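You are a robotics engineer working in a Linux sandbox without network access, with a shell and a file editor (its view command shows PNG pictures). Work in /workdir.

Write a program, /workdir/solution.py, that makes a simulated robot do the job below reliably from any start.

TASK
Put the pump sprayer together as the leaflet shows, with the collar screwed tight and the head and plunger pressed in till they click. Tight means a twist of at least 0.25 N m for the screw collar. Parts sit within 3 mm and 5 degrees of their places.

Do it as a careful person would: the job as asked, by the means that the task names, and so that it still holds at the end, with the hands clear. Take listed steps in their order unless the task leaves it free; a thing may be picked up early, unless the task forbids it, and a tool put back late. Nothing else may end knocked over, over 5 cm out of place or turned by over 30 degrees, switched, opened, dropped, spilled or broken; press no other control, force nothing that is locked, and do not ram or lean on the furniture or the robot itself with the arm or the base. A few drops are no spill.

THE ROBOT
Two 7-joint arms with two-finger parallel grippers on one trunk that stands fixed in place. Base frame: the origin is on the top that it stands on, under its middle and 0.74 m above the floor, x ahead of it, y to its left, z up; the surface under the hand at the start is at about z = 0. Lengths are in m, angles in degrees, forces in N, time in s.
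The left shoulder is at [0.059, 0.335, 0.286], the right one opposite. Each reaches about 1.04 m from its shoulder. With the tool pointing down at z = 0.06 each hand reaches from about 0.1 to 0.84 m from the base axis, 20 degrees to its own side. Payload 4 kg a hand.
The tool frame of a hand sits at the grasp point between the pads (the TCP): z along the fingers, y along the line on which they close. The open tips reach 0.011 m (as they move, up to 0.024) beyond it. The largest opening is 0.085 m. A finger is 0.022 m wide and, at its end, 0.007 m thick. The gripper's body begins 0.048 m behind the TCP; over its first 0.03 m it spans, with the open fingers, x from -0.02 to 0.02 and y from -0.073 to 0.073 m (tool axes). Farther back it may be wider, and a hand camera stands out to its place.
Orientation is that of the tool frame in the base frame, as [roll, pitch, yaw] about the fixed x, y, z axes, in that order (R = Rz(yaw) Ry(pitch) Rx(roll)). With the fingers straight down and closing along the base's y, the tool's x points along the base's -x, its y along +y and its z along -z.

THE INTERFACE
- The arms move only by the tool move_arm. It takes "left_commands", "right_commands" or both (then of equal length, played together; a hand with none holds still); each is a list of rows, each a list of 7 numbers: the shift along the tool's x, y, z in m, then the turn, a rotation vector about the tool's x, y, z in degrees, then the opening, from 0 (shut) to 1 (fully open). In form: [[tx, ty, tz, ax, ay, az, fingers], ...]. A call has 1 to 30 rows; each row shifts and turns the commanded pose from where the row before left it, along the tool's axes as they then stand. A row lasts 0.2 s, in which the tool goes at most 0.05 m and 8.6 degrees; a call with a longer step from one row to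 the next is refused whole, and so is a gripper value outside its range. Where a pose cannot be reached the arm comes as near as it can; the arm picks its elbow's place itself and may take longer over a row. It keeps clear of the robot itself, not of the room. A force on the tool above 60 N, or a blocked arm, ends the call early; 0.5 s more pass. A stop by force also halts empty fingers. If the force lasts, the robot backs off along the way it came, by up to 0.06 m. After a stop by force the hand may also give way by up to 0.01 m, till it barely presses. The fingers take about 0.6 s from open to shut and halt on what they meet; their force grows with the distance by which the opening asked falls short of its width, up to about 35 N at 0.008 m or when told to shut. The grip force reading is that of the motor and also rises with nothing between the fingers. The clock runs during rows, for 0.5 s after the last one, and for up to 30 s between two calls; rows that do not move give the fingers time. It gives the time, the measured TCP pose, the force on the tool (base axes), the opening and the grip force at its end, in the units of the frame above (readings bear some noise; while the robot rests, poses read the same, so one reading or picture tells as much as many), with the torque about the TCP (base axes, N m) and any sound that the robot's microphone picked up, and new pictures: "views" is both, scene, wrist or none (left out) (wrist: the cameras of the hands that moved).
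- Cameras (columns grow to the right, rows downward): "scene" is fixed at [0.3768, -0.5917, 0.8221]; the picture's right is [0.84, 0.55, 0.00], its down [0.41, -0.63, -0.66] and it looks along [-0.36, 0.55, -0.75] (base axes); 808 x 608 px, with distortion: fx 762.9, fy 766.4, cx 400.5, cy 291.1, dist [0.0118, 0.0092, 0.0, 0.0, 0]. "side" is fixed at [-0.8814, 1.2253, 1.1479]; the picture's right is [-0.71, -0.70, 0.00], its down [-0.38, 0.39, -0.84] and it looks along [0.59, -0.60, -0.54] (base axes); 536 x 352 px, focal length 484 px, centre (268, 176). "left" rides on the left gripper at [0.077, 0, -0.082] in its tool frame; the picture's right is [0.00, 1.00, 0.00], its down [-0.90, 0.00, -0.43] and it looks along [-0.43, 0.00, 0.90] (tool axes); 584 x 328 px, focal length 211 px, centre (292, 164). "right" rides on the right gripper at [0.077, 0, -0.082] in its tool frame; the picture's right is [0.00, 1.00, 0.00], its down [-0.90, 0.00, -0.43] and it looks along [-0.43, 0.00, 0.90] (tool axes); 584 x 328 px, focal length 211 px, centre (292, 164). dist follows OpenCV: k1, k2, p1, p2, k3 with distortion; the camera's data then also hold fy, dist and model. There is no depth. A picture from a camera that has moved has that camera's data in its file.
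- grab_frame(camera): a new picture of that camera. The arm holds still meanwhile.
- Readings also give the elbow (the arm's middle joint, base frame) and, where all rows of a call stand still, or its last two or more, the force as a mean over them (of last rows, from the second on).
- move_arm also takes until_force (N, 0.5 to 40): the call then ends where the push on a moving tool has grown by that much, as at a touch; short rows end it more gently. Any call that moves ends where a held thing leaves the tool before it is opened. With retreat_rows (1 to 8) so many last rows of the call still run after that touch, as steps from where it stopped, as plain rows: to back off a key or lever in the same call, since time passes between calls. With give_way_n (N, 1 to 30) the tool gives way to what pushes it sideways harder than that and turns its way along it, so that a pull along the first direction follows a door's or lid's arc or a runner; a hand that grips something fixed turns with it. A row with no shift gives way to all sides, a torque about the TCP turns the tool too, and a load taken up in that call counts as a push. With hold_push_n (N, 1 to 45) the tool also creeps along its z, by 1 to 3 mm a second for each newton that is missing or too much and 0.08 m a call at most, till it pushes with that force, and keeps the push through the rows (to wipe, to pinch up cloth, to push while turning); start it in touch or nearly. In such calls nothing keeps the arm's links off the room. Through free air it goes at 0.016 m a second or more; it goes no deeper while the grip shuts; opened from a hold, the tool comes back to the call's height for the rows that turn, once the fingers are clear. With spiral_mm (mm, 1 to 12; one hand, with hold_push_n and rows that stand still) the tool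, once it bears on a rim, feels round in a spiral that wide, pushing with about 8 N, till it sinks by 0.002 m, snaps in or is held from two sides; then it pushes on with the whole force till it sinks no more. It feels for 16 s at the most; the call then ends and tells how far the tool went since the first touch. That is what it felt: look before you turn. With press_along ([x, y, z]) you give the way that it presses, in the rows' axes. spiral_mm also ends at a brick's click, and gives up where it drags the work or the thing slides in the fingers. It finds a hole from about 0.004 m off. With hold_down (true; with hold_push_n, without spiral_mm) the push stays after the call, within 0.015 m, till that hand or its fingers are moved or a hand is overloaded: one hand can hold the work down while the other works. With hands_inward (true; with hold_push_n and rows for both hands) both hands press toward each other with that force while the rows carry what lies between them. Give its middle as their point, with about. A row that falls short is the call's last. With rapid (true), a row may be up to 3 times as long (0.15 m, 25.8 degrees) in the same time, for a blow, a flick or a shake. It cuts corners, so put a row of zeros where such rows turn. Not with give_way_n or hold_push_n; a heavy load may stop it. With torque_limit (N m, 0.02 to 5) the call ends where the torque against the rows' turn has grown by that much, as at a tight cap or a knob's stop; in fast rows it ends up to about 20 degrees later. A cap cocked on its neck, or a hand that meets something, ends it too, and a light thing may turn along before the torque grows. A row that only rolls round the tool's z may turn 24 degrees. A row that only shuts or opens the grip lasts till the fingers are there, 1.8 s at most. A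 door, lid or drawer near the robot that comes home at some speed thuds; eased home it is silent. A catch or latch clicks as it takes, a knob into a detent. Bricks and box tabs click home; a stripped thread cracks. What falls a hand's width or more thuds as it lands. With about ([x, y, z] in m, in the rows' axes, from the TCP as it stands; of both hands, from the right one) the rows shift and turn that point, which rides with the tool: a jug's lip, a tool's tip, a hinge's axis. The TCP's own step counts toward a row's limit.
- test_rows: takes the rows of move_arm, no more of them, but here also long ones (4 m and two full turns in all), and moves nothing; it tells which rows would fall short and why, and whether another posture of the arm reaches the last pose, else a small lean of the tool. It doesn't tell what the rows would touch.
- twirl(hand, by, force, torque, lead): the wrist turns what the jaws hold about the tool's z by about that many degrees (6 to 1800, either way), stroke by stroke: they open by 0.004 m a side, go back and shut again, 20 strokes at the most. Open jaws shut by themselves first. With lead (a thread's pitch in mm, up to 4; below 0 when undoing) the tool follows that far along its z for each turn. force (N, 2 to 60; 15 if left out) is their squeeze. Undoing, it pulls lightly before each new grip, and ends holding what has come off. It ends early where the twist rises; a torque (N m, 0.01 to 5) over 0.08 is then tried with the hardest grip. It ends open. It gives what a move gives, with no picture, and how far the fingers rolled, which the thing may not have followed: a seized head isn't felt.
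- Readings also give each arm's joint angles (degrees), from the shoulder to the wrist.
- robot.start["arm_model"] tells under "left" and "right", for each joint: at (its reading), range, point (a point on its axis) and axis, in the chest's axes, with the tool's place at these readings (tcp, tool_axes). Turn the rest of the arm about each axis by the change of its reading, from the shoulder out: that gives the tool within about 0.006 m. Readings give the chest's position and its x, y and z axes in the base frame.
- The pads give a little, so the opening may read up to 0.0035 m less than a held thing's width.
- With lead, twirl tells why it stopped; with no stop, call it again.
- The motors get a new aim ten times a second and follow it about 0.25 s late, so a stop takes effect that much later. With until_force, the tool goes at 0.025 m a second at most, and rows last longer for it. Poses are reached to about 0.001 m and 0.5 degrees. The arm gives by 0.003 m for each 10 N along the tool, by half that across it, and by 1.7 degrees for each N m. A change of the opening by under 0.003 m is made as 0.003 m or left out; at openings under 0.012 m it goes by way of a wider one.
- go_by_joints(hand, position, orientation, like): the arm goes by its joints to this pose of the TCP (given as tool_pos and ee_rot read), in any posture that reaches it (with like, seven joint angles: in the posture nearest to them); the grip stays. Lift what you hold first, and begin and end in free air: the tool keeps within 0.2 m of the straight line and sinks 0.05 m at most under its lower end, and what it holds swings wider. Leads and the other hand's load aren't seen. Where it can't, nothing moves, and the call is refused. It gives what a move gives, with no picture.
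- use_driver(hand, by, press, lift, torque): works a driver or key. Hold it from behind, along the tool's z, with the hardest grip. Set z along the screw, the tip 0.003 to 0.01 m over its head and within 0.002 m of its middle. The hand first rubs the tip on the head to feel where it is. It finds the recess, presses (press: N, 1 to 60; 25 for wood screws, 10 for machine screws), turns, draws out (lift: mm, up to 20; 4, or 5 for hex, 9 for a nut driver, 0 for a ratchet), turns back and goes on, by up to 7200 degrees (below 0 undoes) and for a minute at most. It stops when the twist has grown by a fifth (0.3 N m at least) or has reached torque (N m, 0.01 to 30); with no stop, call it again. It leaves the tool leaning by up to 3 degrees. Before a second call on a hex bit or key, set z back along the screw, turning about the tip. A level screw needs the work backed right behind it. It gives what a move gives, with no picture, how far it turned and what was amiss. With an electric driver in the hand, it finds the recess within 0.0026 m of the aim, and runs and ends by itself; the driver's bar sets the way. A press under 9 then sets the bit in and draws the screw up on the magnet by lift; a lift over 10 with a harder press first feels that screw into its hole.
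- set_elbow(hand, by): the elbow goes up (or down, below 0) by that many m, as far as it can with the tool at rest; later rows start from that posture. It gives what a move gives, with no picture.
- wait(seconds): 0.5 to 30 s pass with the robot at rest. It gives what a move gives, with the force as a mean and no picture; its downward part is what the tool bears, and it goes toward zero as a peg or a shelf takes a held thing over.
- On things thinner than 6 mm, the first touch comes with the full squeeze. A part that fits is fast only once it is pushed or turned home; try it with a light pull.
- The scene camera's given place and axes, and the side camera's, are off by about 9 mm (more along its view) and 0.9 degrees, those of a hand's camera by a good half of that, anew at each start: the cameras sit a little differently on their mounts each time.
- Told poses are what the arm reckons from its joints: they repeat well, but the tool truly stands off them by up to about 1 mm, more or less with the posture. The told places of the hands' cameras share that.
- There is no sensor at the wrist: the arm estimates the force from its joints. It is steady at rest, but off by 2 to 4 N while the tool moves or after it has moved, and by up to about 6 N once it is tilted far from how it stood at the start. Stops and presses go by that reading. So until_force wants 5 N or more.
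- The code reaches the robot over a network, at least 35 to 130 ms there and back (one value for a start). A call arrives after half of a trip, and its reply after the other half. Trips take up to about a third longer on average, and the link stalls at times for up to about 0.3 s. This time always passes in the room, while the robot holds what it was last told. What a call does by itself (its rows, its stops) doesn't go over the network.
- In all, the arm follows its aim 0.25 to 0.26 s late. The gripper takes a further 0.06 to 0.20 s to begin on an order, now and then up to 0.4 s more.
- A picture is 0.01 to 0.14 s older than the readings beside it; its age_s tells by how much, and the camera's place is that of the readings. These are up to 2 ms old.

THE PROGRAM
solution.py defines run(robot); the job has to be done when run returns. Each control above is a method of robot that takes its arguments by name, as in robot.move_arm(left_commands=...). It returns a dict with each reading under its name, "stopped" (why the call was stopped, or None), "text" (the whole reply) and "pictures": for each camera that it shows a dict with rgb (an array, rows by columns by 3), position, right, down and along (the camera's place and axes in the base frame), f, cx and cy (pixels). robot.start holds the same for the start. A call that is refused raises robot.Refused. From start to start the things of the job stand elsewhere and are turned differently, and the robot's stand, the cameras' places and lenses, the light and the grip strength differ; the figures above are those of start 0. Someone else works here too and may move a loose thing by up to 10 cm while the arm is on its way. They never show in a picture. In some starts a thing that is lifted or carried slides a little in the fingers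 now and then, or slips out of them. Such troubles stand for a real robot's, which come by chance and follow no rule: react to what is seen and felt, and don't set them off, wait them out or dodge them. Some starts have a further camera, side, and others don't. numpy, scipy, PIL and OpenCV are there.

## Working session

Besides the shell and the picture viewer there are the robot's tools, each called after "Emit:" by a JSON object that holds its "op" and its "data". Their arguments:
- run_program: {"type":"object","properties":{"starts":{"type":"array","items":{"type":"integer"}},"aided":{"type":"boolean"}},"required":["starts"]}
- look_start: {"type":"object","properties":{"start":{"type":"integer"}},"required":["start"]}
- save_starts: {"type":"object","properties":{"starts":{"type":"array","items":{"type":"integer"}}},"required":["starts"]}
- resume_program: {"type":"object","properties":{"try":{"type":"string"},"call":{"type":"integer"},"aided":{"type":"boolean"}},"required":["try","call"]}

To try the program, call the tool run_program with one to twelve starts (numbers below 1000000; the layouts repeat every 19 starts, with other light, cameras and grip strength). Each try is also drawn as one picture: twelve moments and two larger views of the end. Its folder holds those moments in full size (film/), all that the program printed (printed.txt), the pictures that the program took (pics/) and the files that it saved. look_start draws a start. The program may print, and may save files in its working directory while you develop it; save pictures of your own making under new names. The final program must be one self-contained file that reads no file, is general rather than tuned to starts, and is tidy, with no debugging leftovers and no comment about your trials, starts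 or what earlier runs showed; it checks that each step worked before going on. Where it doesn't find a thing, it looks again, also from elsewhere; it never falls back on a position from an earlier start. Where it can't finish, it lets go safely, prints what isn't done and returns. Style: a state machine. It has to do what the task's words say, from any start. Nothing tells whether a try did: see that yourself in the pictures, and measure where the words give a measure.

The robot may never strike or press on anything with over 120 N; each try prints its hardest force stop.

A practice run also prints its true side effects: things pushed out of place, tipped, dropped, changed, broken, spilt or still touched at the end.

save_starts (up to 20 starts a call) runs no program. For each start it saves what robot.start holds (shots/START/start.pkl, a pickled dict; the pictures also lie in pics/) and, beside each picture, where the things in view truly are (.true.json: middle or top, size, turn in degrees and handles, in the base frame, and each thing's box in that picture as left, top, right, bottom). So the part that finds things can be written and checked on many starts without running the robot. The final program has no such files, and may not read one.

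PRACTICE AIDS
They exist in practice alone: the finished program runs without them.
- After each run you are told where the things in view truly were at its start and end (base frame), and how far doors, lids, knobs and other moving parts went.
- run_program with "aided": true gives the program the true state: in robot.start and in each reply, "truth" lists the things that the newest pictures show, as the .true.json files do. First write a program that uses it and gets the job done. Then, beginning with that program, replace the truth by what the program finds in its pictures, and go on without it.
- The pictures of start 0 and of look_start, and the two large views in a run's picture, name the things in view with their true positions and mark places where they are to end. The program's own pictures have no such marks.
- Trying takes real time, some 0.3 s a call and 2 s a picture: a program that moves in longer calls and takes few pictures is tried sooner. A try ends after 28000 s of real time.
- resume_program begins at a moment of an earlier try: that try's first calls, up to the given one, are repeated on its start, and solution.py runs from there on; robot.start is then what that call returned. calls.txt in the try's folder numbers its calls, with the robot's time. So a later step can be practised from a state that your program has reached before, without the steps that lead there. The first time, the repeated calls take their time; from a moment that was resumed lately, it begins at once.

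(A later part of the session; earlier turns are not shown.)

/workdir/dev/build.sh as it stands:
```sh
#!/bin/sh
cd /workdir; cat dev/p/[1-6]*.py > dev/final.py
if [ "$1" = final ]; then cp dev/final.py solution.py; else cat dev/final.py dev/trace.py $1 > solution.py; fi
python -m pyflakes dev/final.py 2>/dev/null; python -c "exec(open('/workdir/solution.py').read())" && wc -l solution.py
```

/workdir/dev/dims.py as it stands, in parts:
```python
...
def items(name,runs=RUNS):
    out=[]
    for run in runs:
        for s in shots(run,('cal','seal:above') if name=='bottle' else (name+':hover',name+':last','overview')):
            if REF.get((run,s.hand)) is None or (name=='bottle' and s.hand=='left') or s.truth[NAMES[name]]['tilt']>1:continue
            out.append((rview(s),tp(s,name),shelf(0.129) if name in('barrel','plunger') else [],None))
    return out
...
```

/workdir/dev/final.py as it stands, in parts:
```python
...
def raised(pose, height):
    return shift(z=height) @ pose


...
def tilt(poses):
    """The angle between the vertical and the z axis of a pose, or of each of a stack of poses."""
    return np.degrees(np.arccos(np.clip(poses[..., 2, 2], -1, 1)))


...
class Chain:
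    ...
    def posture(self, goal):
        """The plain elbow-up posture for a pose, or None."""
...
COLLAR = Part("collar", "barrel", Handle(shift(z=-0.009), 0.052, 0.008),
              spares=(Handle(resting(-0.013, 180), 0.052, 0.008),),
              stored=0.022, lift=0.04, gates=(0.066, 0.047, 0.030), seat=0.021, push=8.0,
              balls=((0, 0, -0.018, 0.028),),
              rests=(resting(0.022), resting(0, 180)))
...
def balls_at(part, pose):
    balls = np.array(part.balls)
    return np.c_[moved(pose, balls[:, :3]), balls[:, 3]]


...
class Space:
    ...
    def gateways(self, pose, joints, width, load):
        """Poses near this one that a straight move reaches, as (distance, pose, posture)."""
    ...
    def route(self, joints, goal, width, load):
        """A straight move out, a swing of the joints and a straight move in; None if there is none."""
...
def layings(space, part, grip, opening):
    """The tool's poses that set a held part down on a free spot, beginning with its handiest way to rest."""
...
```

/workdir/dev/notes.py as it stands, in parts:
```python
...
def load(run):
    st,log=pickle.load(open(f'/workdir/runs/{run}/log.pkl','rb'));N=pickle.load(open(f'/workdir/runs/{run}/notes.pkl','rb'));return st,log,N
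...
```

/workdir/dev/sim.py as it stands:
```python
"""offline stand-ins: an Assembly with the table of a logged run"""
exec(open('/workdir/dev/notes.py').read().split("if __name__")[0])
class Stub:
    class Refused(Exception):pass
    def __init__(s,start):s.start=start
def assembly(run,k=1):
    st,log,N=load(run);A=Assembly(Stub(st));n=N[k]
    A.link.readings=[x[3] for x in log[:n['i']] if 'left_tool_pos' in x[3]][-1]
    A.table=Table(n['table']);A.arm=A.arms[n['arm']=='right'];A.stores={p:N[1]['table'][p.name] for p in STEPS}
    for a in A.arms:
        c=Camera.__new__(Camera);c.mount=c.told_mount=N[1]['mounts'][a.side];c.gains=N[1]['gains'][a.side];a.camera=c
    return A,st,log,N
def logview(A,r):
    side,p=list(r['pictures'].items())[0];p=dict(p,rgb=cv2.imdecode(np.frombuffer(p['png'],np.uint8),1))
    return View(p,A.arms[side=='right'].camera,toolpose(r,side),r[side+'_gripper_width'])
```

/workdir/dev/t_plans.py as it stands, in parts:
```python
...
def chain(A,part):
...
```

```bash
cd /workdir; cat dev/notes.py; cat dev/resume.py; ls runs | tail -30; python dev/notes.py 025_start208 | tail -60
```

```text
"""notes.py RUN [from [to]] : states with estimates against the truth"""
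exec(open('/workdir/dev/data.py').read())
def load(run):
    st,log=pickle.load(open(f'/workdir/runs/{run}/log.pkl','rb'));N=pickle.load(open(f'/workdir/runs/{run}/notes.pkl','rb'));return st,log,N
def truth_at(st,log,i):
    truth={t['name']:t for t in st.get('truth') or []}
    for t,n,kw,r in log[:i]:
        if n!='test_rows':truth.update({x['name']:x for x in r.get('truth') or []})
    return truth
SIZE={'seal':0.012,'barrel':0.156,'collar':0.022,'head':0.031,'plunger':0.118}
def centre(name,pose): return moved(pose,(0.002*(name=='head'),0,-SIZE[name]/2))
if __name__=='__main__':
    st,log,N=load(sys.argv[1]);a=int(sys.argv[2]) if len(sys.argv)>2 else 0;b=int(sys.argv[3]) if len(sys.argv)>3 else 10**6
    for n in N:
        if not a<=n['i']<=b:continue
        tr=truth_at(st,log,n['i']).get(NAMES[n['part']]);o=''
        r=[x[3] for x in log[:n['i']] if 'left_tool_pos' in x[3]][-1]
        pose=toolpose(r,n['arm'])@n['grip'] if n['grip'] is not None else n['table'].get(n['part'])
        if pose is not None:
            o='est %s t%.0f'%(centre(n['part'],pose).round(3),tilt(pose))
            if tr and n['state'] not in('fit','tighten','press','take'):o+=' err %s t%d'%(((centre(n['part'],pose)-tr['centre'])*1e3).round(1),tr['tilt'])
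        print(n['i'],'%.0fs'%n['time'],'cpu%.0f'%n['cpu'],n['arm'][0],n['part'],n['state'],o,*[s[1] for s in n['scores']],(n['err'] or '')[:60])
"""resume.py RUN CALL SCRIPT : solution.py that rebuilds the machine as it was after that call and runs go(A, spy)"""
exec(open('/workdir/dev/notes.py').read().split("if __name__")[0])
import base64,subprocess
run,call=sys.argv[1],int(sys.argv[2]);st,log,N=load(run)
n=[x for x in N if x['i']<=call][-1]
L=lambda v:None if v is None else np.asarray(v).tolist()
S=dict(model=st['arm_model'],table={k:L(v) for k,v in n['table'].items()},stores={k:L(v) for k,v in N[1]['table'].items()},necks={N[0]['arm']:L(N[0]['table']['bottle']),N[1]['arm']:L(N[1]['table']['bottle'])},
  arm=n['arm'],part=n['part'],grip=L(n['grip']),taken=L(n['taken']),mounts={k:L(v) for k,v in N[1]['mounts'].items()},gains={k:L(v) for k,v in N[1]['gains'].items()})
open('/tmp/x.py','w').write('\nS='+repr(S)+'''
class Spy2(Spy):
    def __getattr__(s,n):
        f=Spy.__getattr__(s,n)
        def g(**kw):
            r=f(**kw);s.truth.update({t['name']:t for t in LOG[-1][3].get('truth') or []});return r
        return g
def run(robot):
    spy=Spy2(robot);spy.truth={};spy.start={**robot.start,'arm_model':S['model']};A=Assembly(spy);M=lambda v:None if v is None else np.array(v)
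    A.table=Table({k:M(v) for k,v in S['table'].items()});A.stores={p:M(S['stores'][p.name]) for p in STEPS}
    A.arm=A.arms[S['arm']=='right'];A.done=[p.name for p in STEPS].index(S['part']);A.grip=M(S['grip']);A.taken=M(S['taken']);A.handle=A.part.handle
    A.fast={p for p in STEPS[2:A.done]}
    for a in A.arms:
        c=Camera.__new__(Camera);c.mount=c.told_mount=M(S['mounts'][a.side]);c.gains=M(S['gains'][a.side]);a.camera=c;A.necks[a]=M(S['necks'][a.side])
        a.opening=0.0 if a is A.arm and A.grip is not None else a.width
    def say(label,*names):
        print(label,A.arm.reading('tool_pos'),A.arm.reading('force'),*[(t['centre'],t['tilt']) for n in names for k,t in spy.truth.items() if n in k],A.link.sounds or '')
    try: go(A,spy,say)
    finally:
        pickle.dump((pack(spy.start),LOG),open('log.pkl','wb'));pickle.dump(NOTES,open('notes.pkl','wb'))
'''+open(sys.argv[3]).read())
subprocess.run(['/workdir/dev/build.sh','/tmp/x.py'])
022_start203
022_start204
022_start205
022_start206
022_start207
023_start200
023_start201
023_start202
023_start203
023_start204
023_start205
024_start200
024_start201
024_start202
024_start203
024_start204
024_start205
025_start200
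025_start201
025_start202
025_start203
025_start204
025_start205
025_start206
025_start207
025_start208
025_start209
025_start210
025_start211
026_start208
20 63s cpu18 l seal survey est [0.037 0.197 0.006] t0 err [-1.8  0.3  0. ] t0 0.68 0.64 0.42 1.0 0.93 0.76 0.78 0.58 
35 140s cpu4 r seal calibrate_other_hand est [0.037 0.194 0.006] t0 err [-1.9 -2.6  0. ] t0 
38 148s cpu1 r seal approach est [0.039 0.197 0.006] t0 err [ 0.4 -0.3  0. ] t0 
42 154s cpu0 r seal take est [0.039 0.196 0.006] t0 
43 157s cpu0 r seal lift est [0.039 0.196 0.046] t0 err [-0.7 -0.7 -0.4] t1 
45 160s cpu0 r seal carry est [ 0.21 -0.    0.16] t0 err [-0.2 -0.  -0.5] t1 
50 166s cpu0 r seal fit est [0.21  0.    0.133] t0 
55 190s cpu0 r seal check est [ 0.211 -0.     0.126] t0 err [-0.2 -0.1 -1.1] t0 0.71 
58 199s cpu1 r barrel approach est [0.231 0.27  0.092] t0 err [0.5 0.2 0. ] t0 
61 202s cpu1 r barrel approach est [0.23  0.27  0.092] t0 err [ 0.4 -0.1  0. ] t0 
65 208s cpu0 r barrel take est [0.231 0.27  0.092] t0 
66 210s cpu0 r barrel lift est [0.23  0.271 0.13 ] t0 err [ 0.3  1.7 38.1] t0 it has slipped out of the fingers
68 212s cpu0 r barrel recover est [0.231 0.27  0.092] t0 err [0.8 1.4 0. ] t0 
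74 228s cpu1 r barrel search est [0.226 0.268 0.092] t0 err [-4.2 -1.1  0. ] t0 0.24 
77 237s cpu2 r barrel approach est [0.23  0.27  0.092] t0 err [0.  0.7 0. ] t0 
81 243s cpu0 r barrel take est [0.231 0.27  0.092] t0 
82 249s cpu0 r barrel lift est [0.23  0.269 0.227] t0 err [0.9 0.2 5.7] t0 
86 256s cpu1 r barrel carry est [ 0.21  -0.001  0.231] t0 err [ 0.2  0.2 -0.1] t0 0.49 
92 267s cpu0 r barrel fit est [ 0.21  -0.     0.096] t0 
97 285s cpu1 r barrel check est [ 0.21  -0.     0.094] t0 err [-0.5 -0.4 -0.5] t0 0.72 
108 321s cpu2 l collar approach est [ 0.09  -0.159  0.011] t0 err [0.7 1.1 0. ] t0 0.81 
112 327s cpu0 l collar take est [ 0.089 -0.159  0.011] t0 
113 330s cpu0 l collar lift est [ 0.089 -0.159  0.051] t0 err [ 0.2  0.7 -0.2] t0 
117 334s cpu1 l collar carry est [0.21  0.    0.208] t0 err [ 0.5  0.2 -0.5] t0 0.76 
124 344s cpu0 l collar fit est [0.21  0.001 0.139] t0 
129 361s cpu1 l collar check est [0.21  0.002 0.138] t0 err [-0.4  1.6 -0.6] t0 0.78 
137 464s cpu0 l collar tighten est [0.21  0.002 0.138] t0 
142 480s cpu1 l collar check est [0.21  0.001 0.129] t0 err [ 0.1  1.2 -1.2] t0 0.83 
145 489s cpu1 l head approach est [ 0.25  -0.248  0.024] t0 err [ 0.3  0.5 -0.5] t0 0.97 
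149 496s cpu0 l head take est [ 0.25  -0.248  0.025] t0 
150 498s cpu0 l head lift est [ 0.25  -0.247  0.074] t0 err [-0.6  0.5 49. ] t0 it has slipped out of the fingers
152 501s cpu0 l head recover est [ 0.25  -0.248  0.024] t0 err [-0.7  0.  -0.5] t0 
158 521s cpu2 l head search est [ 0.253 -0.247  0.024] t0 err [ 1.7  1.  -0.5] t0 0.04 
166 547s cpu1 l head approach est [ 0.251 -0.247  0.025] t0 err [ 0.1  0.5 -0.5] t0 0.97 
170 553s cpu0 l head take est [ 0.251 -0.248  0.025] t0 
171 556s cpu0 l head lift est [ 0.251 -0.248  0.068] t0 err [ 1.5  0.8 43. ] t0 it has slipped out of the fingers
173 558s cpu0 l head recover est [ 0.251 -0.248  0.025] t0 err [ 1.2  0.9 -0.5] t0 
179 578s cpu2 l head search est [ 0.253 -0.247  0.024] t0 err [ 2.7  2.  -0.5] t0 0.04 
187 605s cpu1 l head approach est [ 0.251 -0.248  0.024] t0 err [ 0.6  0.8 -0.5] t0 0.96 
191 610s cpu0 l head take est [ 0.251 -0.249  0.025] t0 
192 613s cpu0 l head lift est [ 0.251 -0.249  0.075] t0 err [ 0.3  0.2 -0.3] t0 
195 618s cpu1 l head carry est [0.21  0.004 0.214] t0 err [ 0.  -0.2 -0.2] t0 0.86 
203 632s cpu0 l head fit est [0.21  0.001 0.15 ] t1 
208 649s cpu2 l head check est [0.21  0.003 0.163] t6 err [-0.2  1.3 -0.9] t6 0.79 
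214 668s cpu0 l head press est [0.21  0.003 0.163] t6 
219 685s cpu2 l head check est [0.21  0.003 0.161] t6 err [ 0.   1.2 -1.7] t7 0.77 
224 701s cpu0 l head press est [0.21  0.003 0.161] t6 
229 718s cpu2 l head check est [0.21  0.003 0.161] t6 err [-0.1  1.  -1.6] t7 0.76 
232 728s cpu1 l head approach est [0.21  0.003 0.161] t6 err [-0.1  1.  -1.6] t7 0.85 
236 734s cpu0 l head take est [0.21  0.003 0.161] t6 
237 737s cpu0 l head lift est [0.21  0.003 0.211] t6 err [ 0.2  0.8 -1.5] t7 
240 740s cpu1 l head carry est [0.21  0.003 0.213] t0 err [ 0.2  0.4 -0.6] t1 0.9 
250 758s cpu0 l head fit est [ 0.212 -0.003  0.167] t1 
255 775s cpu3 l head check est [ 0.212 -0.003  0.176] t4 err [ 0.6  5.8 -4.3] t6 0.32 
263 797s cpu0 l head press est [ 0.212 -0.003  0.176] t4 
268 814s cpu3 l head check est [ 0.212 -0.003  0.176] t4 err [-4.4 20.8 -3.3] t7 0.16 it is not on the bottle
270 819s cpu0 l head recover est [ 0.212 -0.003  0.176] t4 err [-4.4 20.8 -3.3] t7 
288 955s cpu110 l head search est [ 0.212 -0.003  0.176] t4 err [-4.4 20.8 -3.3] t7 0.16 0.27 0.18 0.23 0.33 0.22 0.4 0.18 0.22 0.17 the head is nowhere to be seen
290 987s cpu0 l head give_up est [ 0.212 -0.003  0.176] t4 err [-4.4 20.8 -3.3] t7 
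291 995s cpu0 l head finish est [ 0.212 -0.003  0.176] t4 err [-4.4 20.8 -3.3] t7 
```

```bash
cd /workdir; cat > /tmp/c.py <<'E'
exec(open('/workdir/dev/notes.py').read().split("if __name__")[0])
st,log,N=load(sys.argv[1]);a,b=int(sys.argv[2]),int(sys.argv[3])
for i in range(a,b):
    t,n,kw,r=log[i]
    side='left' if 'left_commands' in kw or kw.get('hand')=='left' else 'right'
    if 'refused' in r: print(i+1,t,n,r);continue
    tr=[(x['name'][:8],x['centre'],x['tilt']) for x in r.get('truth') or [] if len(sys.argv)>4 and sys.argv[4] in x['name']]
    print(i+1,t,n,{k:v for k,v in kw.items() if 'comm' not in k and k not in('like','orientation','position','press_along')},r.get('time'),r.get(side+'_tool_pos'),r.get(side+'_force'),r.get(side+'_wrist_torque'),(r.get('stopped') or '')[:50],r.get('heard') or '',tr)
E
cp /tmp/c.py dev/calls.py; python dev/calls.py 025_start208 192 204 head; echo;  python dev/calls.py 025_start208 238 251 head; cat dev/x_drop.py
```

```text
193 head:carry go_by_joints {'hand': 'left'} 615.9 [0.2097, 0.0032, 0.269] [-0.7, -2.1, -1.6] [0.31, -0.19, 0.05]   [('sprayer ', [0.21, 0.005, 0.254], 0)]
194 head:carry move_arm {} 616.8 [0.2101, 0.002, 0.229] [-1.3, -1.3, -0.1] [0.38, -0.16, 0.32]   [('sprayer ', [0.21, 0.004, 0.214], 0)]
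195 head:carry move_arm {'views': 'wrist'} 617.6 [0.21, 0.0022, 0.2293] [-1.1, -1.4, -0.4] [0.42, -0.16, 0.3]   [('sprayer ', [0.21, 0.004, 0.214], 0)]
196 head:fit move_arm {} 619.5 [0.21, 0.0024, 0.2158] [-0.5, -0.7, -0.5] [0.17, 0.0, 0.24]   [('sprayer ', [0.21, 0.004, 0.201], 3)]
197 head:fit move_arm {'until_force': 7} 620.5 [0.21, 0.0018, 0.2081] [0.9, -1.6, -1.6] [0.41, 0.06, 0.17]   [('sprayer ', [0.21, 0.004, 0.193], 3)]
198 head:fit move_arm {'until_force': 7} 622.2 [0.209, 0.0013, 0.1902] [-0.4, 0.5, -0.6] [0.2, -0.03, 0.06] stopped in row 6 (left hand): the force on the too  [('sprayer ', [0.209, 0.003, 0.175], 3)]
199 head:fit move_arm {'hold_push_n': 30.0} 624.4 [0.2098, -0.0004, 0.174] [-1.8, 0.5, 20.2] [0.23, 0.21, 0.27]   [('sprayer ', [0.21, 0.002, 0.167], 5)]
200 head:fit move_arm {'hold_push_n': 30.0} 626.6 [0.2099, -0.0005, 0.1658] [-0.3, 1.8, 29.2] [0.43, 0.42, 0.25]   [('sprayer ', [0.21, 0.002, 0.164], 6)]
201 head:fit move_arm {'hold_push_n': 30.0} 628.8 [0.21, -0.0006, 0.1654] [-1.5, 1.0, 28.1] [0.4, 0.42, 0.42]   [('sprayer ', [0.21, 0.002, 0.164], 6)]
202 head:fit move_arm {} 630.7 [0.2099, -0.0005, 0.1654] [0.3, -2.6, -1.6] [0.49, 0.06, 0.18]   [('sprayer ', [0.21, 0.002, 0.164], 6)]
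203 head:fit move_arm {} 631.8 [0.2097, 0.002, 0.2109] [-0.5, -2.1, -0.3] [0.38, 0.08, -0.09]   [('sprayer ', [0.21, 0.002, 0.164], 6)]
204 head:check move_arm {} 633.2 [0.21, 0.0017, 0.2108] [-0.2, -2.6, -0.3] [0.32, 0.1, -0.02]   [('sprayer ', [0.21, 0.002, 0.164], 6)]

239 head:carry go_by_joints {'hand': 'left'} 739.4 [0.2103, 0.0032, 0.2289] [1.9, -1.9, -2.6] [0.39, 0.33, 0.25]   [('sprayer ', [0.21, 0.003, 0.214], 1)]
240 head:carry move_arm {'views': 'wrist'} 740.2 [0.2102, 0.0031, 0.229] [2.0, -1.9, -2.6] [0.4, 0.35, 0.25]   [('sprayer ', [0.21, 0.003, 0.214], 1)]
241 head:fit move_arm {} 742.0 [0.2094, 0.0031, 0.2163] [1.3, -1.0, -1.7] [0.36, 0.18, 0.21]   [('sprayer ', [0.209, 0.003, 0.202], 1)]
242 head:fit move_arm {'until_force': 7} 743.0 [0.2095, 0.0036, 0.208] [-0.4, -0.3, -1.9] [0.24, -0.13, 0.28]   [('sprayer ', [0.209, 0.003, 0.193], 1)]
243 head:fit move_arm {'until_force': 7} 744.5 [0.2098, 0.0022, 0.1976] [-0.5, -1.5, -4.1] [0.36, -0.08, -0.09] stopped in row 5 (left hand): the force on the too  [('sprayer ', [0.21, 0.002, 0.183], 2)]
244 head:fit move_arm {'hold_push_n': 30.0} 746.6 [0.2126, -0.0024, 0.1926] [-0.3, -3.5, 26.0] [0.02, 0.11, 0.27]   [('sprayer ', [0.213, -0.004, 0.18], 4)]
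245 head:fit move_arm {'hold_push_n': 30.0} 748.8 [0.212, -0.0028, 0.1903] [-0.6, -3.9, 26.7] [0.39, 0.26, 0.26]   [('sprayer ', [0.212, -0.004, 0.18], 5)]
246 head:fit move_arm {'hold_push_n': 30.0} 751.0 [0.2121, -0.0026, 0.1886] [-0.8, -4.6, 26.5] [0.4, 0.27, 0.28]   [('sprayer ', [0.212, -0.004, 0.18], 5)]
247 head:fit move_arm {'hold_push_n': 30.0} 753.1 [0.2119, -0.0024, 0.1861] [-0.6, -4.3, 26.7] [0.23, 0.34, 0.3]   [('sprayer ', [0.212, -0.004, 0.18], 5)]
248 head:fit move_arm {'hold_push_n': 30.0} 755.3 [0.2116, -0.0029, 0.1824] [-1.6, -3.0, 25.4] [-0.05, 0.25, 0.08]   [('sprayer ', [0.212, -0.005, 0.18], 5)]
249 head:fit move_arm {} 757.2 [0.2117, -0.0031, 0.1825] [0.5, -0.9, -1.2] [0.11, 0.16, 0.12]   [('sprayer ', [0.211, -0.009, 0.18], 6)]
250 head:fit move_arm {} 758.4 [0.21, 0.0025, 0.2273] [-0.6, -1.3, 0.8] [0.38, -0.08, -0.1]   [('sprayer ', [0.211, -0.009, 0.18], 6)]
251 head:check move_arm {} 759.8 [0.2101, 0.0024, 0.2274] [-0.3, -1.6, 0.5] [0.43, 0.0, -0.09]   [('sprayer ', [0.211, -0.009, 0.18], 6)]

# ---- dev: drop one part once in mid-carry
import random
_plain_run=run
def run(robot):
    rnd=random.Random(int(abs(robot.start['left_joint angles'][0])*1000+robot.start['pictures']['scene']['rgb'].sum()))
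    victims={rnd.choice(VICTIMS)};print('victims',victims)
    swing,carry=Arm.swing,Assembly.carry
    def dropping(arm,goal,joints):
        j=arm.joints+(joints-arm.joints)*rnd.uniform(0.1,0.8)
        swing(arm,arm.chain.forward(j)[0],j);arm.set_opening(0.07);arm.set_opening(0.0);raise Blocked('DROPPED')
    def carry2(self):
        if self.part.name in victims: Arm.swing=dropping;victims.discard(self.part.name)
        try: return carry(self)
        finally: Arm.swing=swing
    carry2.__name__='carry';Assembly.carry=carry2
    last=max(i for i,p in enumerate(STEPS) if p.name in victims);approach=Assembly.approach
    def approach2(self): return self.finish if self.done>last else approach(self)
    approach2.__name__='approach';Assembly.approach=approach2
    _plain_run(robot)
```

```bash
cd /workdir; cat /tmp/g.py; cat runs/026_start208/printed.txt; cat > /tmp/h.py <<'E'
exec(open('/workdir/dev/notes.py').read().split("if __name__")[0])
import glob,os
for run in sorted(glob.glob('/workdir/runs/02[01]_*'))[:14]:
    run=os.path.basename(run);st,log,N=load(run)
    for part in('head','plunger'):
        o=[]
        for t,n,kw,r in log:
            if t==part+':fit' and 'refused' not in r:
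                side='left' if 'left_commands' in kw else 'right'
                o.append('%.4f%s%s'%(r[side+'_tool_pos'][2],'S' if r['stopped'] else '','!' if r.get('heard') else ''))
        print(run,part,*o)
E
python /tmp/h.py
```

```text
def go(A,spy,say):
    arm=A.arm;top=A.table['head'];print(top[:3,2].round(3),top[:3,0].round(2));arm.look();say('start','head','bottle')
    side=1 if top[2,0]>0 else -1
    spot=moved(top,(side*0.036,0,-0.005 if side>0 else 0))
    ahead=bearing(top[:3,3]-arm.chain.shoulder);across=bearing(top[:3,0])+90
    touch=pointing_down(spot,ahead+wrapped(across-ahead,180))@shift(z=-fingertip(0))
    arm.set_opening(0.0);travel(A.space(),raised(touch,0.03));arm.feel(raised(touch,-0.005),5);say('touch','head','bottle')
    for f in (6,10,15,20,30):
        arm.press(f,5);say(f'press {f}','head','bottle')
    arm.rise(0.04);say('up','head','bottle')
    A.close_views=[];print(A.check().__name__,tilt(A.table['head']))
    A.press();say('pressed','head','bottle')
[ 0.012 -0.103  0.995] [0.05 0.99 0.1 ]
start [0.2099, 0.0016, 0.2168] [-0.3, 0.1, 0.0] ([0.21, 0.002, 0.164], 6) ([0.21, 0.0, 0.069], 0) 
touch [0.2116, 0.0361, 0.199] [1.5, -0.3, 1.8] ([0.21, 0.002, 0.164], 6) ([0.21, 0.0, 0.069], 0) 
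press 6 [0.2116, 0.0361, 0.1989] [1.2, 0.5, 5.7] ([0.21, 0.002, 0.164], 6) ([0.21, 0.0, 0.069], 0) 
press 10 [0.2117, 0.036, 0.1988] [0.7, 1.6, 10.3] ([0.21, 0.002, 0.164], 6) ([0.21, 0.0, 0.069], 0) 
press 15 [0.2118, 0.0359, 0.1988] [0.1, 2.8, 15.0] ([0.21, 0.002, 0.164], 6) ([0.21, 0.0, 0.069], 0) 
press 20 [0.2119, 0.0358, 0.1987] [-0.2, 3.9, 19.6] ([0.21, 0.002, 0.164], 6) ([0.21, 0.0, 0.069], 0) 
press 30 [0.2124, 0.0371, 0.1875] [-0.9, 8.6, 29.1] ([0.21, 0.002, 0.156], 0) ([0.211, -0.001, 0.069], 0) ['snap']
up [0.2115, 0.0361, 0.2155] [0.4, -1.0, -1.7] ([0.21, 0.002, 0.156], 0) ([0.21, -0.001, 0.069], 0) ['snap']
approach 0.2819971387346823
pressed [0.2275, 0.2104, 0.1929] [-0.5, -2.3, -1.4] ([0.21, 0.002, 0.156], 0) ([0.21, -0.001, 0.069], 0) 
020_start119 head 0.2156 0.2086 0.1900S 0.1722! 0.1722 0.2198
020_start119 plunger 0.3089 0.3010 0.2080S 0.2066! 0.2066 0.2568
020_start120 head 0.2159 0.2079 0.1898S 0.1689! 0.1690 0.2192
020_start120 plunger 0.3084 0.2994 0.2073S 0.2047! 0.2046 0.2539
020_start121 head 0.2177 0.2098 0.1909S 0.1725! 0.1725 0.2203
020_start121 plunger 0.3074 0.2998 0.2066S 0.2049! 0.2051 0.2541
020_start122 head 0.2152 0.2087 0.1898S 0.1693! 0.1693 0.2190
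020_start122 plunger 0.3086 0.2997 0.2069S 0.2057! 0.2057 0.2543
020_start123 head 0.2179 0.2086 0.1916S 0.1684! 0.1683 0.2169
020_start123 plunger 0.3082 0.3010 0.2076S 0.2063! 0.2064 0.2526
020_start124 head 0.2184 0.2096 0.1905S 0.1722! 0.1723 0.2193
020_start124 plunger 0.3075 0.2998 0.2071S 0.2052! 0.2052 0.2560
020_start125 head 0.2175 0.2090 0.1909S 0.1722! 0.1723 0.2208
020_start125 plunger 0.3082 0.3008 0.2085S 0.2071! 0.2071 0.2572
020_start126 head 0.2160 0.2090 0.1894S 0.1687! 0.1688 0.2185
020_start126 plunger 0.3088 0.3000 0.2070S 0.2053! 0.2055 0.2555
020_start127 head 0.2156 0.2086 0.1900S 0.1720! 0.1721 0.2197
020_start127 plunger 0.3085 0.3004 0.2081S 0.2069! 0.2070 0.2566
020_start128 head 0.2144 0.2079 0.1897S 0.1714! 0.1715 0.2179
020_start128 plunger 0.3089 0.3008 0.2079S 0.2067! 0.2068 0.2563
020_start129 head 0.2163 0.2094 0.1894S 0.1686! 0.1687 0.2176
020_start129 plunger 0.3076 0.3009 0.2075S 0.2064! 0.2064 0.2544
020_start130 head 0.2170 0.2085 0.1922S 0.1725! 0.1726 0.2199
020_start130 plunger 0.3082 0.3003 0.2073S 0.2059! 0.2060 0.2543
021_start131 head 0.2162 0.2081 0.1892S 0.1673! 0.1672 0.2182
021_start131 plunger 0.3086 0.3004 0.2066S 0.2053! 0.2053 0.2545
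021_start132 head 0.2142 0.2080 0.1887S 0.1708! 0.1709 0.2182
021_start132 plunger 0.3084 0.3006 0.2080S 0.2067! 0.2069 0.2562
```

```bash
cd /workdir; python dev/notes.py 025_start207 | tail -32; cat runs/025_start207/printed.txt | head -30; cat dev/t_plans.py | head -40
```

```text
124 377s cpu3 l collar approach est [ 0.179 -0.109  0.011] t180 err [0.6 1.  0. ] t180 0.82 
128 383s cpu0 l collar take est [ 0.179 -0.108  0.011] t180 
129 385s cpu0 l collar lift est [ 0.179 -0.108  0.052] t180 err [ 0.7  1.7 -0.2] t180 
130 390s cpu2 l collar lay_down est [ 0.251 -0.001  0.365] t145 err [ 0.8 -0.3 -0.4] t145 the left arm has no free way
130 390s cpu0 l collar recover est [ 0.251 -0.001  0.365] t145 err [ 0.8 -0.3 -0.4] t145 
131 393s cpu2 l collar lay_down est [ 0.251 -0.002  0.364] t145 err [ 0.5  0.2 -0. ] t145 the left arm has no free way
131 393s cpu0 l collar recover est [ 0.251 -0.002  0.364] t145 err [ 0.5  0.2 -0. ] t145 
132 396s cpu2 l collar lay_down est [ 0.251 -0.002  0.364] t145 err [ 0.5  0.2 -0. ] t145 the left arm has no free way
132 396s cpu0 l collar recover est [ 0.251 -0.002  0.364] t145 err [ 0.5  0.2 -0. ] t145 
136 404s cpu0 l collar put_back est [ 0.178 -0.108  0.011] t180 err [ 0.4  2.7 -2. ] t179 
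142 423s cpu3 l collar search est [ 0.179 -0.111  0.011] t0 err [ 1.5  0.3 -2. ] t179 0.04 0.55 
149 446s cpu5 l collar inspect est [ 0.179 -0.11   0.011] t180 err [ 0.8  0.6 -2. ] t179 0.67 
158 477s cpu3 l collar approach est [ 0.179 -0.11   0.011] t180 err [ 0.9  0.5 -2. ] t179 0.84 
162 482s cpu0 l collar take est [ 0.179 -0.11   0.011] t180 
163 485s cpu0 l collar lift est [ 0.179 -0.109  0.052] t180 err [-0.3  1.8 -0.4] t180 
164 490s cpu2 l collar lay_down est [ 0.251 -0.002  0.363] t145 err [-0.2  0.9 -0.8] t145 the left arm has no free way
164 490s cpu0 l collar recover est [ 0.251 -0.002  0.363] t145 err [-0.2  0.9 -0.8] t145 
165 493s cpu2 l collar lay_down est [ 0.251 -0.002  0.363] t145 err [-0.   0.8 -1.1] t145 the left arm has no free way
165 493s cpu0 l collar recover est [ 0.251 -0.002  0.363] t145 err [-0.   0.8 -1.1] t145 
166 496s cpu2 l collar lay_down est [ 0.251 -0.002  0.363] t145 err [-0.   0.8 -1.1] t145 the left arm has no free way
166 496s cpu0 l collar recover est [ 0.251 -0.002  0.363] t145 err [-0.   0.8 -1.1] t145 
170 504s cpu0 l collar put_back est [ 0.179 -0.11   0.011] t180 err [ 0.6  3.2 -1. ] t178 
176 523s cpu3 l collar search est [ 0.178 -0.106  0.011] t0 err [-0.3  7.1 -1. ] t178 0.04 0.56 
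184 546s cpu6 l collar inspect est [ 0.179 -0.112  0.011] t180 err [ 1.3  0.6 -1. ] t178 0.7 
193 579s cpu3 l collar approach est [ 0.179 -0.112  0.011] t180 err [ 0.8  0.6 -1. ] t178 0.83 
196 583s cpu0 l collar take est [ 0.179 -0.112  0.011] t180 it is not where it was last seen
198 585s cpu0 l collar recover est [ 0.179 -0.112  0.011] t180 err [ 0.8  0.6 -1. ] t178 
205 604s cpu7 l collar search est [ 0.179 -0.112  0.011] t180 err [ 1.   0.8 -1. ] t178 0.04 0.8 
212 631s cpu6 l collar inspect est [ 0.179 -0.112  0.011] t180 err [ 1.1  0.8 -1. ] t178 0.67 
221 664s cpu3 l collar approach est [ 0.179 -0.112  0.011] t180 err [ 1.1  0.6 -1. ] t178 0.79 
223 666s cpu0 l collar give_up est [ 0.179 -0.112  0.011] t180 err [ 1.1  0.6 -1. ] t178 
225 673s cpu0 l collar finish est [ 0.179 -0.112  0.011] t180 err [ 1.1  0.6 -1. ] t178 
victims {'collar'}
carry (collar): DROPPED
lay_down (collar): the left arm has no free way
lay_down (collar): the left arm has no free way
lay_down (collar): the left arm has no free way
lay_down (collar): the left arm has no free way
lay_down (collar): the left arm has no free way
lay_down (collar): the left arm has no free way
take (collar): it is not where it was last seen
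Not done: collar, head, plunger.
exec(open('/workdir/dev/sim.py').read())
def chain(A,part):
    o=[];A.done=STEPS.index(part)
    for _ in range(4):
        place=A.table[part.name];t=time.process_time()
        r=next(itertools.chain(A.plans(place),A.plans(place,False)),None)
        if r is None:o.append('none');break
        arm,h,g=r;d=h is part.handle;o.append(f'{place[:3,3].round(2)} t{tilt(place):.0f} {arm.side[0]} {h.pose[:3,3]} tilt{180-tilt(place@g):.0f} direct={d} {time.process_time()-t:.0f}s')
        if d:break
        grip=np.linalg.inv(g);goals=list(itertools.islice(layings(A.space(arm,part),part,grip,h.opening),16));A.arm=arm
        laid=next((x for x in goals if any(A.plans(x@grip))),goals[0])@grip
        # let it settle into the nearest rest
        rest=min(part.rests if part.name!='barrel' and part.name!='plunger' else part.rests[:1],key=lambda r:-(r[2,:3]@laid[2,:3]))
        R=Rotation.align_vectors([rest[2,:3]],[laid[2,:3]])[0].as_matrix();o[-1]+=' drop%.0f'%math.degrees(math.acos(min(1,rest[2,:3]@laid[2,:3])))
        A.table[part.name]=frame((*laid[:2,3],rest[2,3]),laid[:3,:3]@R.T)
    return '\n   '.join(o)
def job(a):
    run,i=a
    st,log,N=load(run);k=[k for k,n in enumerate(N) if n['i']==i][0]
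    A,st,log,N=assembly(run,k);part=[p for p in STEPS if p.name==N[k]['part']][0]
    return run+'\n   '+chain(A,part)
def job2(a):
    run,name,k,xy,h=a;A,st,log,N=assembly(run,1);part=[p for p in STEPS if p.name==name][0]
    A.table[name]=frame((*xy,0))@turn('z',h)@part.rests[k]
    return str(a)+'\n   '+chain(A,part)
if __name__=='__main__':
  with Pool(2) as P:
    for o in P.imap(job,(('024_start205',100),('024_start205',131),('024_start202',87),('024_start204',88))):print(o,flush=True)
    for o in P.imap(job2,[('024_start200',*x) for x in (('seal',1,(0.2,0.13),0),('collar',1,(0.15,-0.13),0),('head',1,(0.3,-0.13),30),('head',2,(0.3,-0.13),0),('head',3,(0.3,-0.13),0),('plunger',0,(0.3,0.1),0),('plunger',0,(0.15,0.12),70))]):print(o,flush=True)
```

```bash
cd /workdir; cat dev/sim.py; cat > /tmp/t.py <<'E'
exec(open('/workdir/dev/sim.py').read())
run='025_start207';st,log,N=load(run);k=[k for k,n in enumerate(N) if n['i']==129][0]
A,st,log,N=assembly(run,k);A.grip=N[k]['grip'];A.handle=COLLAR.spares[0];arm=A.arm
space=A.space(without=COLLAR)
goals=list(itertools.islice(layings(space,COLLAR,A.grip,A.handle.opening),16))
for g in goals:
    t=time.process_time();G=raised(g,0.04);load_=balls_at(COLLAR,A.grip)
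    r=space.route(arm.joints,G,arm.width,load_);p=arm.chain.posture(G)
    print(g[:3,3].round(2),'tool',round(180-tilt(g)),'part',round(tilt(g@A.grip)),None if p is None else np.degrees(p).round(),r is not None,p is not None and [round(x[0],2) for x in space.gateways(G,p,arm.width,load_)],'%.1f'%(time.process_time()-t))
E
export OMP_NUM_THREADS=1; python /tmp/t.py
```

```text
"""offline stand-ins: an Assembly with the table of a logged run"""
exec(open('/workdir/dev/notes.py').read().split("if __name__")[0])
class Stub:
    class Refused(Exception):pass
    def __init__(s,start):s.start=start
def assembly(run,k=1):
    st,log,N=load(run);A=Assembly(Stub(st));n=N[k]
    A.link.readings=[x[3] for x in log[:n['i']] if 'left_tool_pos' in x[3]][-1]
    A.table=Table(n['table']);A.arm=A.arms[n['arm']=='right'];A.stores={p:N[1]['table'][p.name] for p in STEPS}
    for a in A.arms:
        c=Camera.__new__(Camera);c.mount=c.told_mount=N[1]['mounts'][a.side];c.gains=N[1]['gains'][a.side];a.camera=c
    return A,st,log,N
def logview(A,r):
    side,p=list(r['pictures'].items())[0];p=dict(p,rgb=cv2.imdecode(np.frombuffer(p['png'],np.uint8),1))
    return View(p,A.arms[side=='right'].camera,toolpose(r,side),r[side+'_gripper_width'])
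[0.11 0.18 0.04] tool 65 part 80 [151.  59.  -0. 140.  41.  50. 164.] False [0.0, np.float64(0.04), np.float64(0.09)] 0.0
[ 0.13 -0.18  0.04] tool 61 part 85 [ 51.  56.  -0. 103. -73.  65. 151.] True [0.0, np.float64(0.04), np.float64(0.1), np.float64(0.16), np.float64(0.22), np.float64(0.28), np.float64(0.09), np.float64(0.15), np.float64(0.09), np.float64(0.15), np.float64(0.21), np.float64(0.27), np.float64(0.33)] 0.1
[ 0.13 -0.18  0.04] tool 60 part 85 [ 51.  54.  -0. 109. -80.  62. 158.] True [0.0, np.float64(0.04), np.float64(0.1), np.float64(0.16), np.float64(0.22), np.float64(0.28), np.float64(0.09), np.float64(0.15), np.float64(0.09), np.float64(0.15), np.float64(0.21), np.float64(0.27), np.float64(0.33)] 0.1
[ 0.36 -0.23  0.04] tool 60 part 85 [  42.   54.   -0.  107. -115.   51.  158.] True [0.0, np.float64(0.04), np.float64(0.1), np.float64(0.16), np.float64(0.22), np.float64(0.28), np.float64(0.09), np.float64(0.15), np.float64(0.21), np.float64(0.27), np.float64(0.33), np.float64(0.09), np.float64(0.15), np.float64(0.21), np.float64(0.27), np.float64(0.33)] 0.1
[ 0.36 -0.23  0.04] tool 60 part 85 [  44.   53.   -0.  111. -126.   50.  166.] True [0.0, np.float64(0.04), np.float64(0.1), np.float64(0.16), np.float64(0.22), np.float64(0.28), np.float64(0.09), np.float64(0.15), np.float64(0.21), np.float64(0.27), np.float64(0.33), np.float64(0.09), np.float64(0.15), np.float64(0.21), np.float64(0.27), np.float64(0.33)] 0.1
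[ 0.13 -0.18  0.04] tool 56 part 89 [ 61.  69.  -0.  57. -38.  97. 135.] True [0.0, np.float64(0.04), np.float64(0.1), np.float64(0.16), np.float64(0.09), np.float64(0.09), np.float64(0.15), np.float64(0.21), np.float64(0.27)] 0.0
[ 0.13 -0.18  0.04] tool 56 part 89 [ 53.  53.   0. 103. -71.  61. 145.] True [0.0, np.float64(0.04), np.float64(0.1), np.float64(0.16), np.float64(0.22), np.float64(0.28), np.float64(0.09), np.float64(0.15), np.float64(0.21), np.float64(0.27), np.float64(0.33), np.float64(0.09), np.float64(0.15), np.float64(0.21), np.float64(0.27), np.float64(0.33)] 0.1
[ 0.35 -0.24  0.04] tool 56 part 89 [  79.   51.   -0.  109.  120.   44. -152.] True [0.0, np.float64(0.04), np.float64(0.1), np.float64(0.16), np.float64(0.22), np.float64(0.28), np.float64(0.09), np.float64(0.15), np.float64(0.21), np.float64(0.09), np.float64(0.15), np.float64(0.21), np.float64(0.27), np.float64(0.33)] 0.1
[ 0.35 -0.18  0.04] tool 56 part 89 [  78.   49.    0.  120.  129.   48. -163.] True [0.0, np.float64(0.04), np.float64(0.1), np.float64(0.16), np.float64(0.22), np.float64(0.28), np.float64(0.09), np.float64(0.15), np.float64(0.21), np.float64(0.09), np.float64(0.15), np.float64(0.21), np.float64(0.27)] 0.1
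[ 0.13 -0.18  0.04] tool 55 part 90 [ 53.  51.  -0. 109. -78.  57. 152.] True [0.0, np.float64(0.04), np.float64(0.1), np.float64(0.16), np.float64(0.22), np.float64(0.28), np.float64(0.09), np.float64(0.15), np.float64(0.21), np.float64(0.27), np.float64(0.33), np.float64(0.09), np.float64(0.15), np.float64(0.21), np.float64(0.27), np.float64(0.33)] 0.1
[ 0.36 -0.23  0.04] tool 55 part 90 [  43.   52.   -0.  106. -110.   44.  151.] True [0.0, np.float64(0.04), np.float64(0.1), np.float64(0.16), np.float64(0.22), np.float64(0.28), np.float64(0.09), np.float64(0.15), np.float64(0.21), np.float64(0.27), np.float64(0.33), np.float64(0.09), np.float64(0.15), np.float64(0.21), np.float64(0.27), np.float64(0.33)] 0.1
[ 0.36 -0.17  0.04] tool 55 part 90 [  37.   50.   -0.  113. -109.   48.  157.] True [0.0, np.float64(0.04), np.float64(0.1), np.float64(0.16), np.float64(0.22), np.float64(0.28), np.float64(0.09), np.float64(0.15), np.float64(0.21), np.float64(0.27), np.float64(0.33), np.float64(0.09), np.float64(0.15), np.float64(0.21), np.float64(0.27), np.float64(0.33)] 0.1
[ 0.13 -0.18  0.04] tool 55 part 90 [ 56.  61.   0.  77. -48.  80. 147.] True [0.0, np.float64(0.04), np.float64(0.1), np.float64(0.16), np.float64(0.22), np.float64(0.28), np.float64(0.09), np.float64(0.15), np.float64(0.21), np.float64(0.27), np.float64(0.09), np.float64(0.15), np.float64(0.21), np.float64(0.27), np.float64(0.33)] 0.1
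[ 0.35 -0.24  0.04] tool 55 part 90 [  76.   50.    0.  112.  132.   42. -161.] True [0.0, np.float64(0.04), np.float64(0.1), np.float64(0.16), np.float64(0.22), np.float64(0.28), np.float64(0.09), np.float64(0.15), np.float64(0.21), np.float64(0.27), np.float64(0.33), np.float64(0.09), np.float64(0.15), np.float64(0.21), np.float64(0.27), np.float64(0.33)] 0.1
[ 0.13 -0.18  0.04] tool 55 part 90 [ 58.  63.  -0.  71. -44.  85. 142.] True [0.0, np.float64(0.04), np.float64(0.1), np.float64(0.16), np.float64(0.22), np.float64(0.28), np.float64(0.09), np.float64(0.15), np.float64(0.21), np.float64(0.09), np.float64(0.15), np.float64(0.21), np.float64(0.27), np.float64(0.33)] 0.1
[ 0.12 -0.18  0.04] tool 55 part 90 [ 53.  50.  -0. 114. -87.  54. 160.] True [0.0, np.float64(0.04), np.float64(0.1), np.float64(0.16), np.float64(0.22), np.float64(0.28), np.float64(0.09), np.float64(0.15), np.float64(0.21), np.float64(0.27), np.float64(0.33), np.float64(0.09), np.float64(0.15), np.float64(0.21), np.float64(0.27), np.float64(0.33)] 0.1
```

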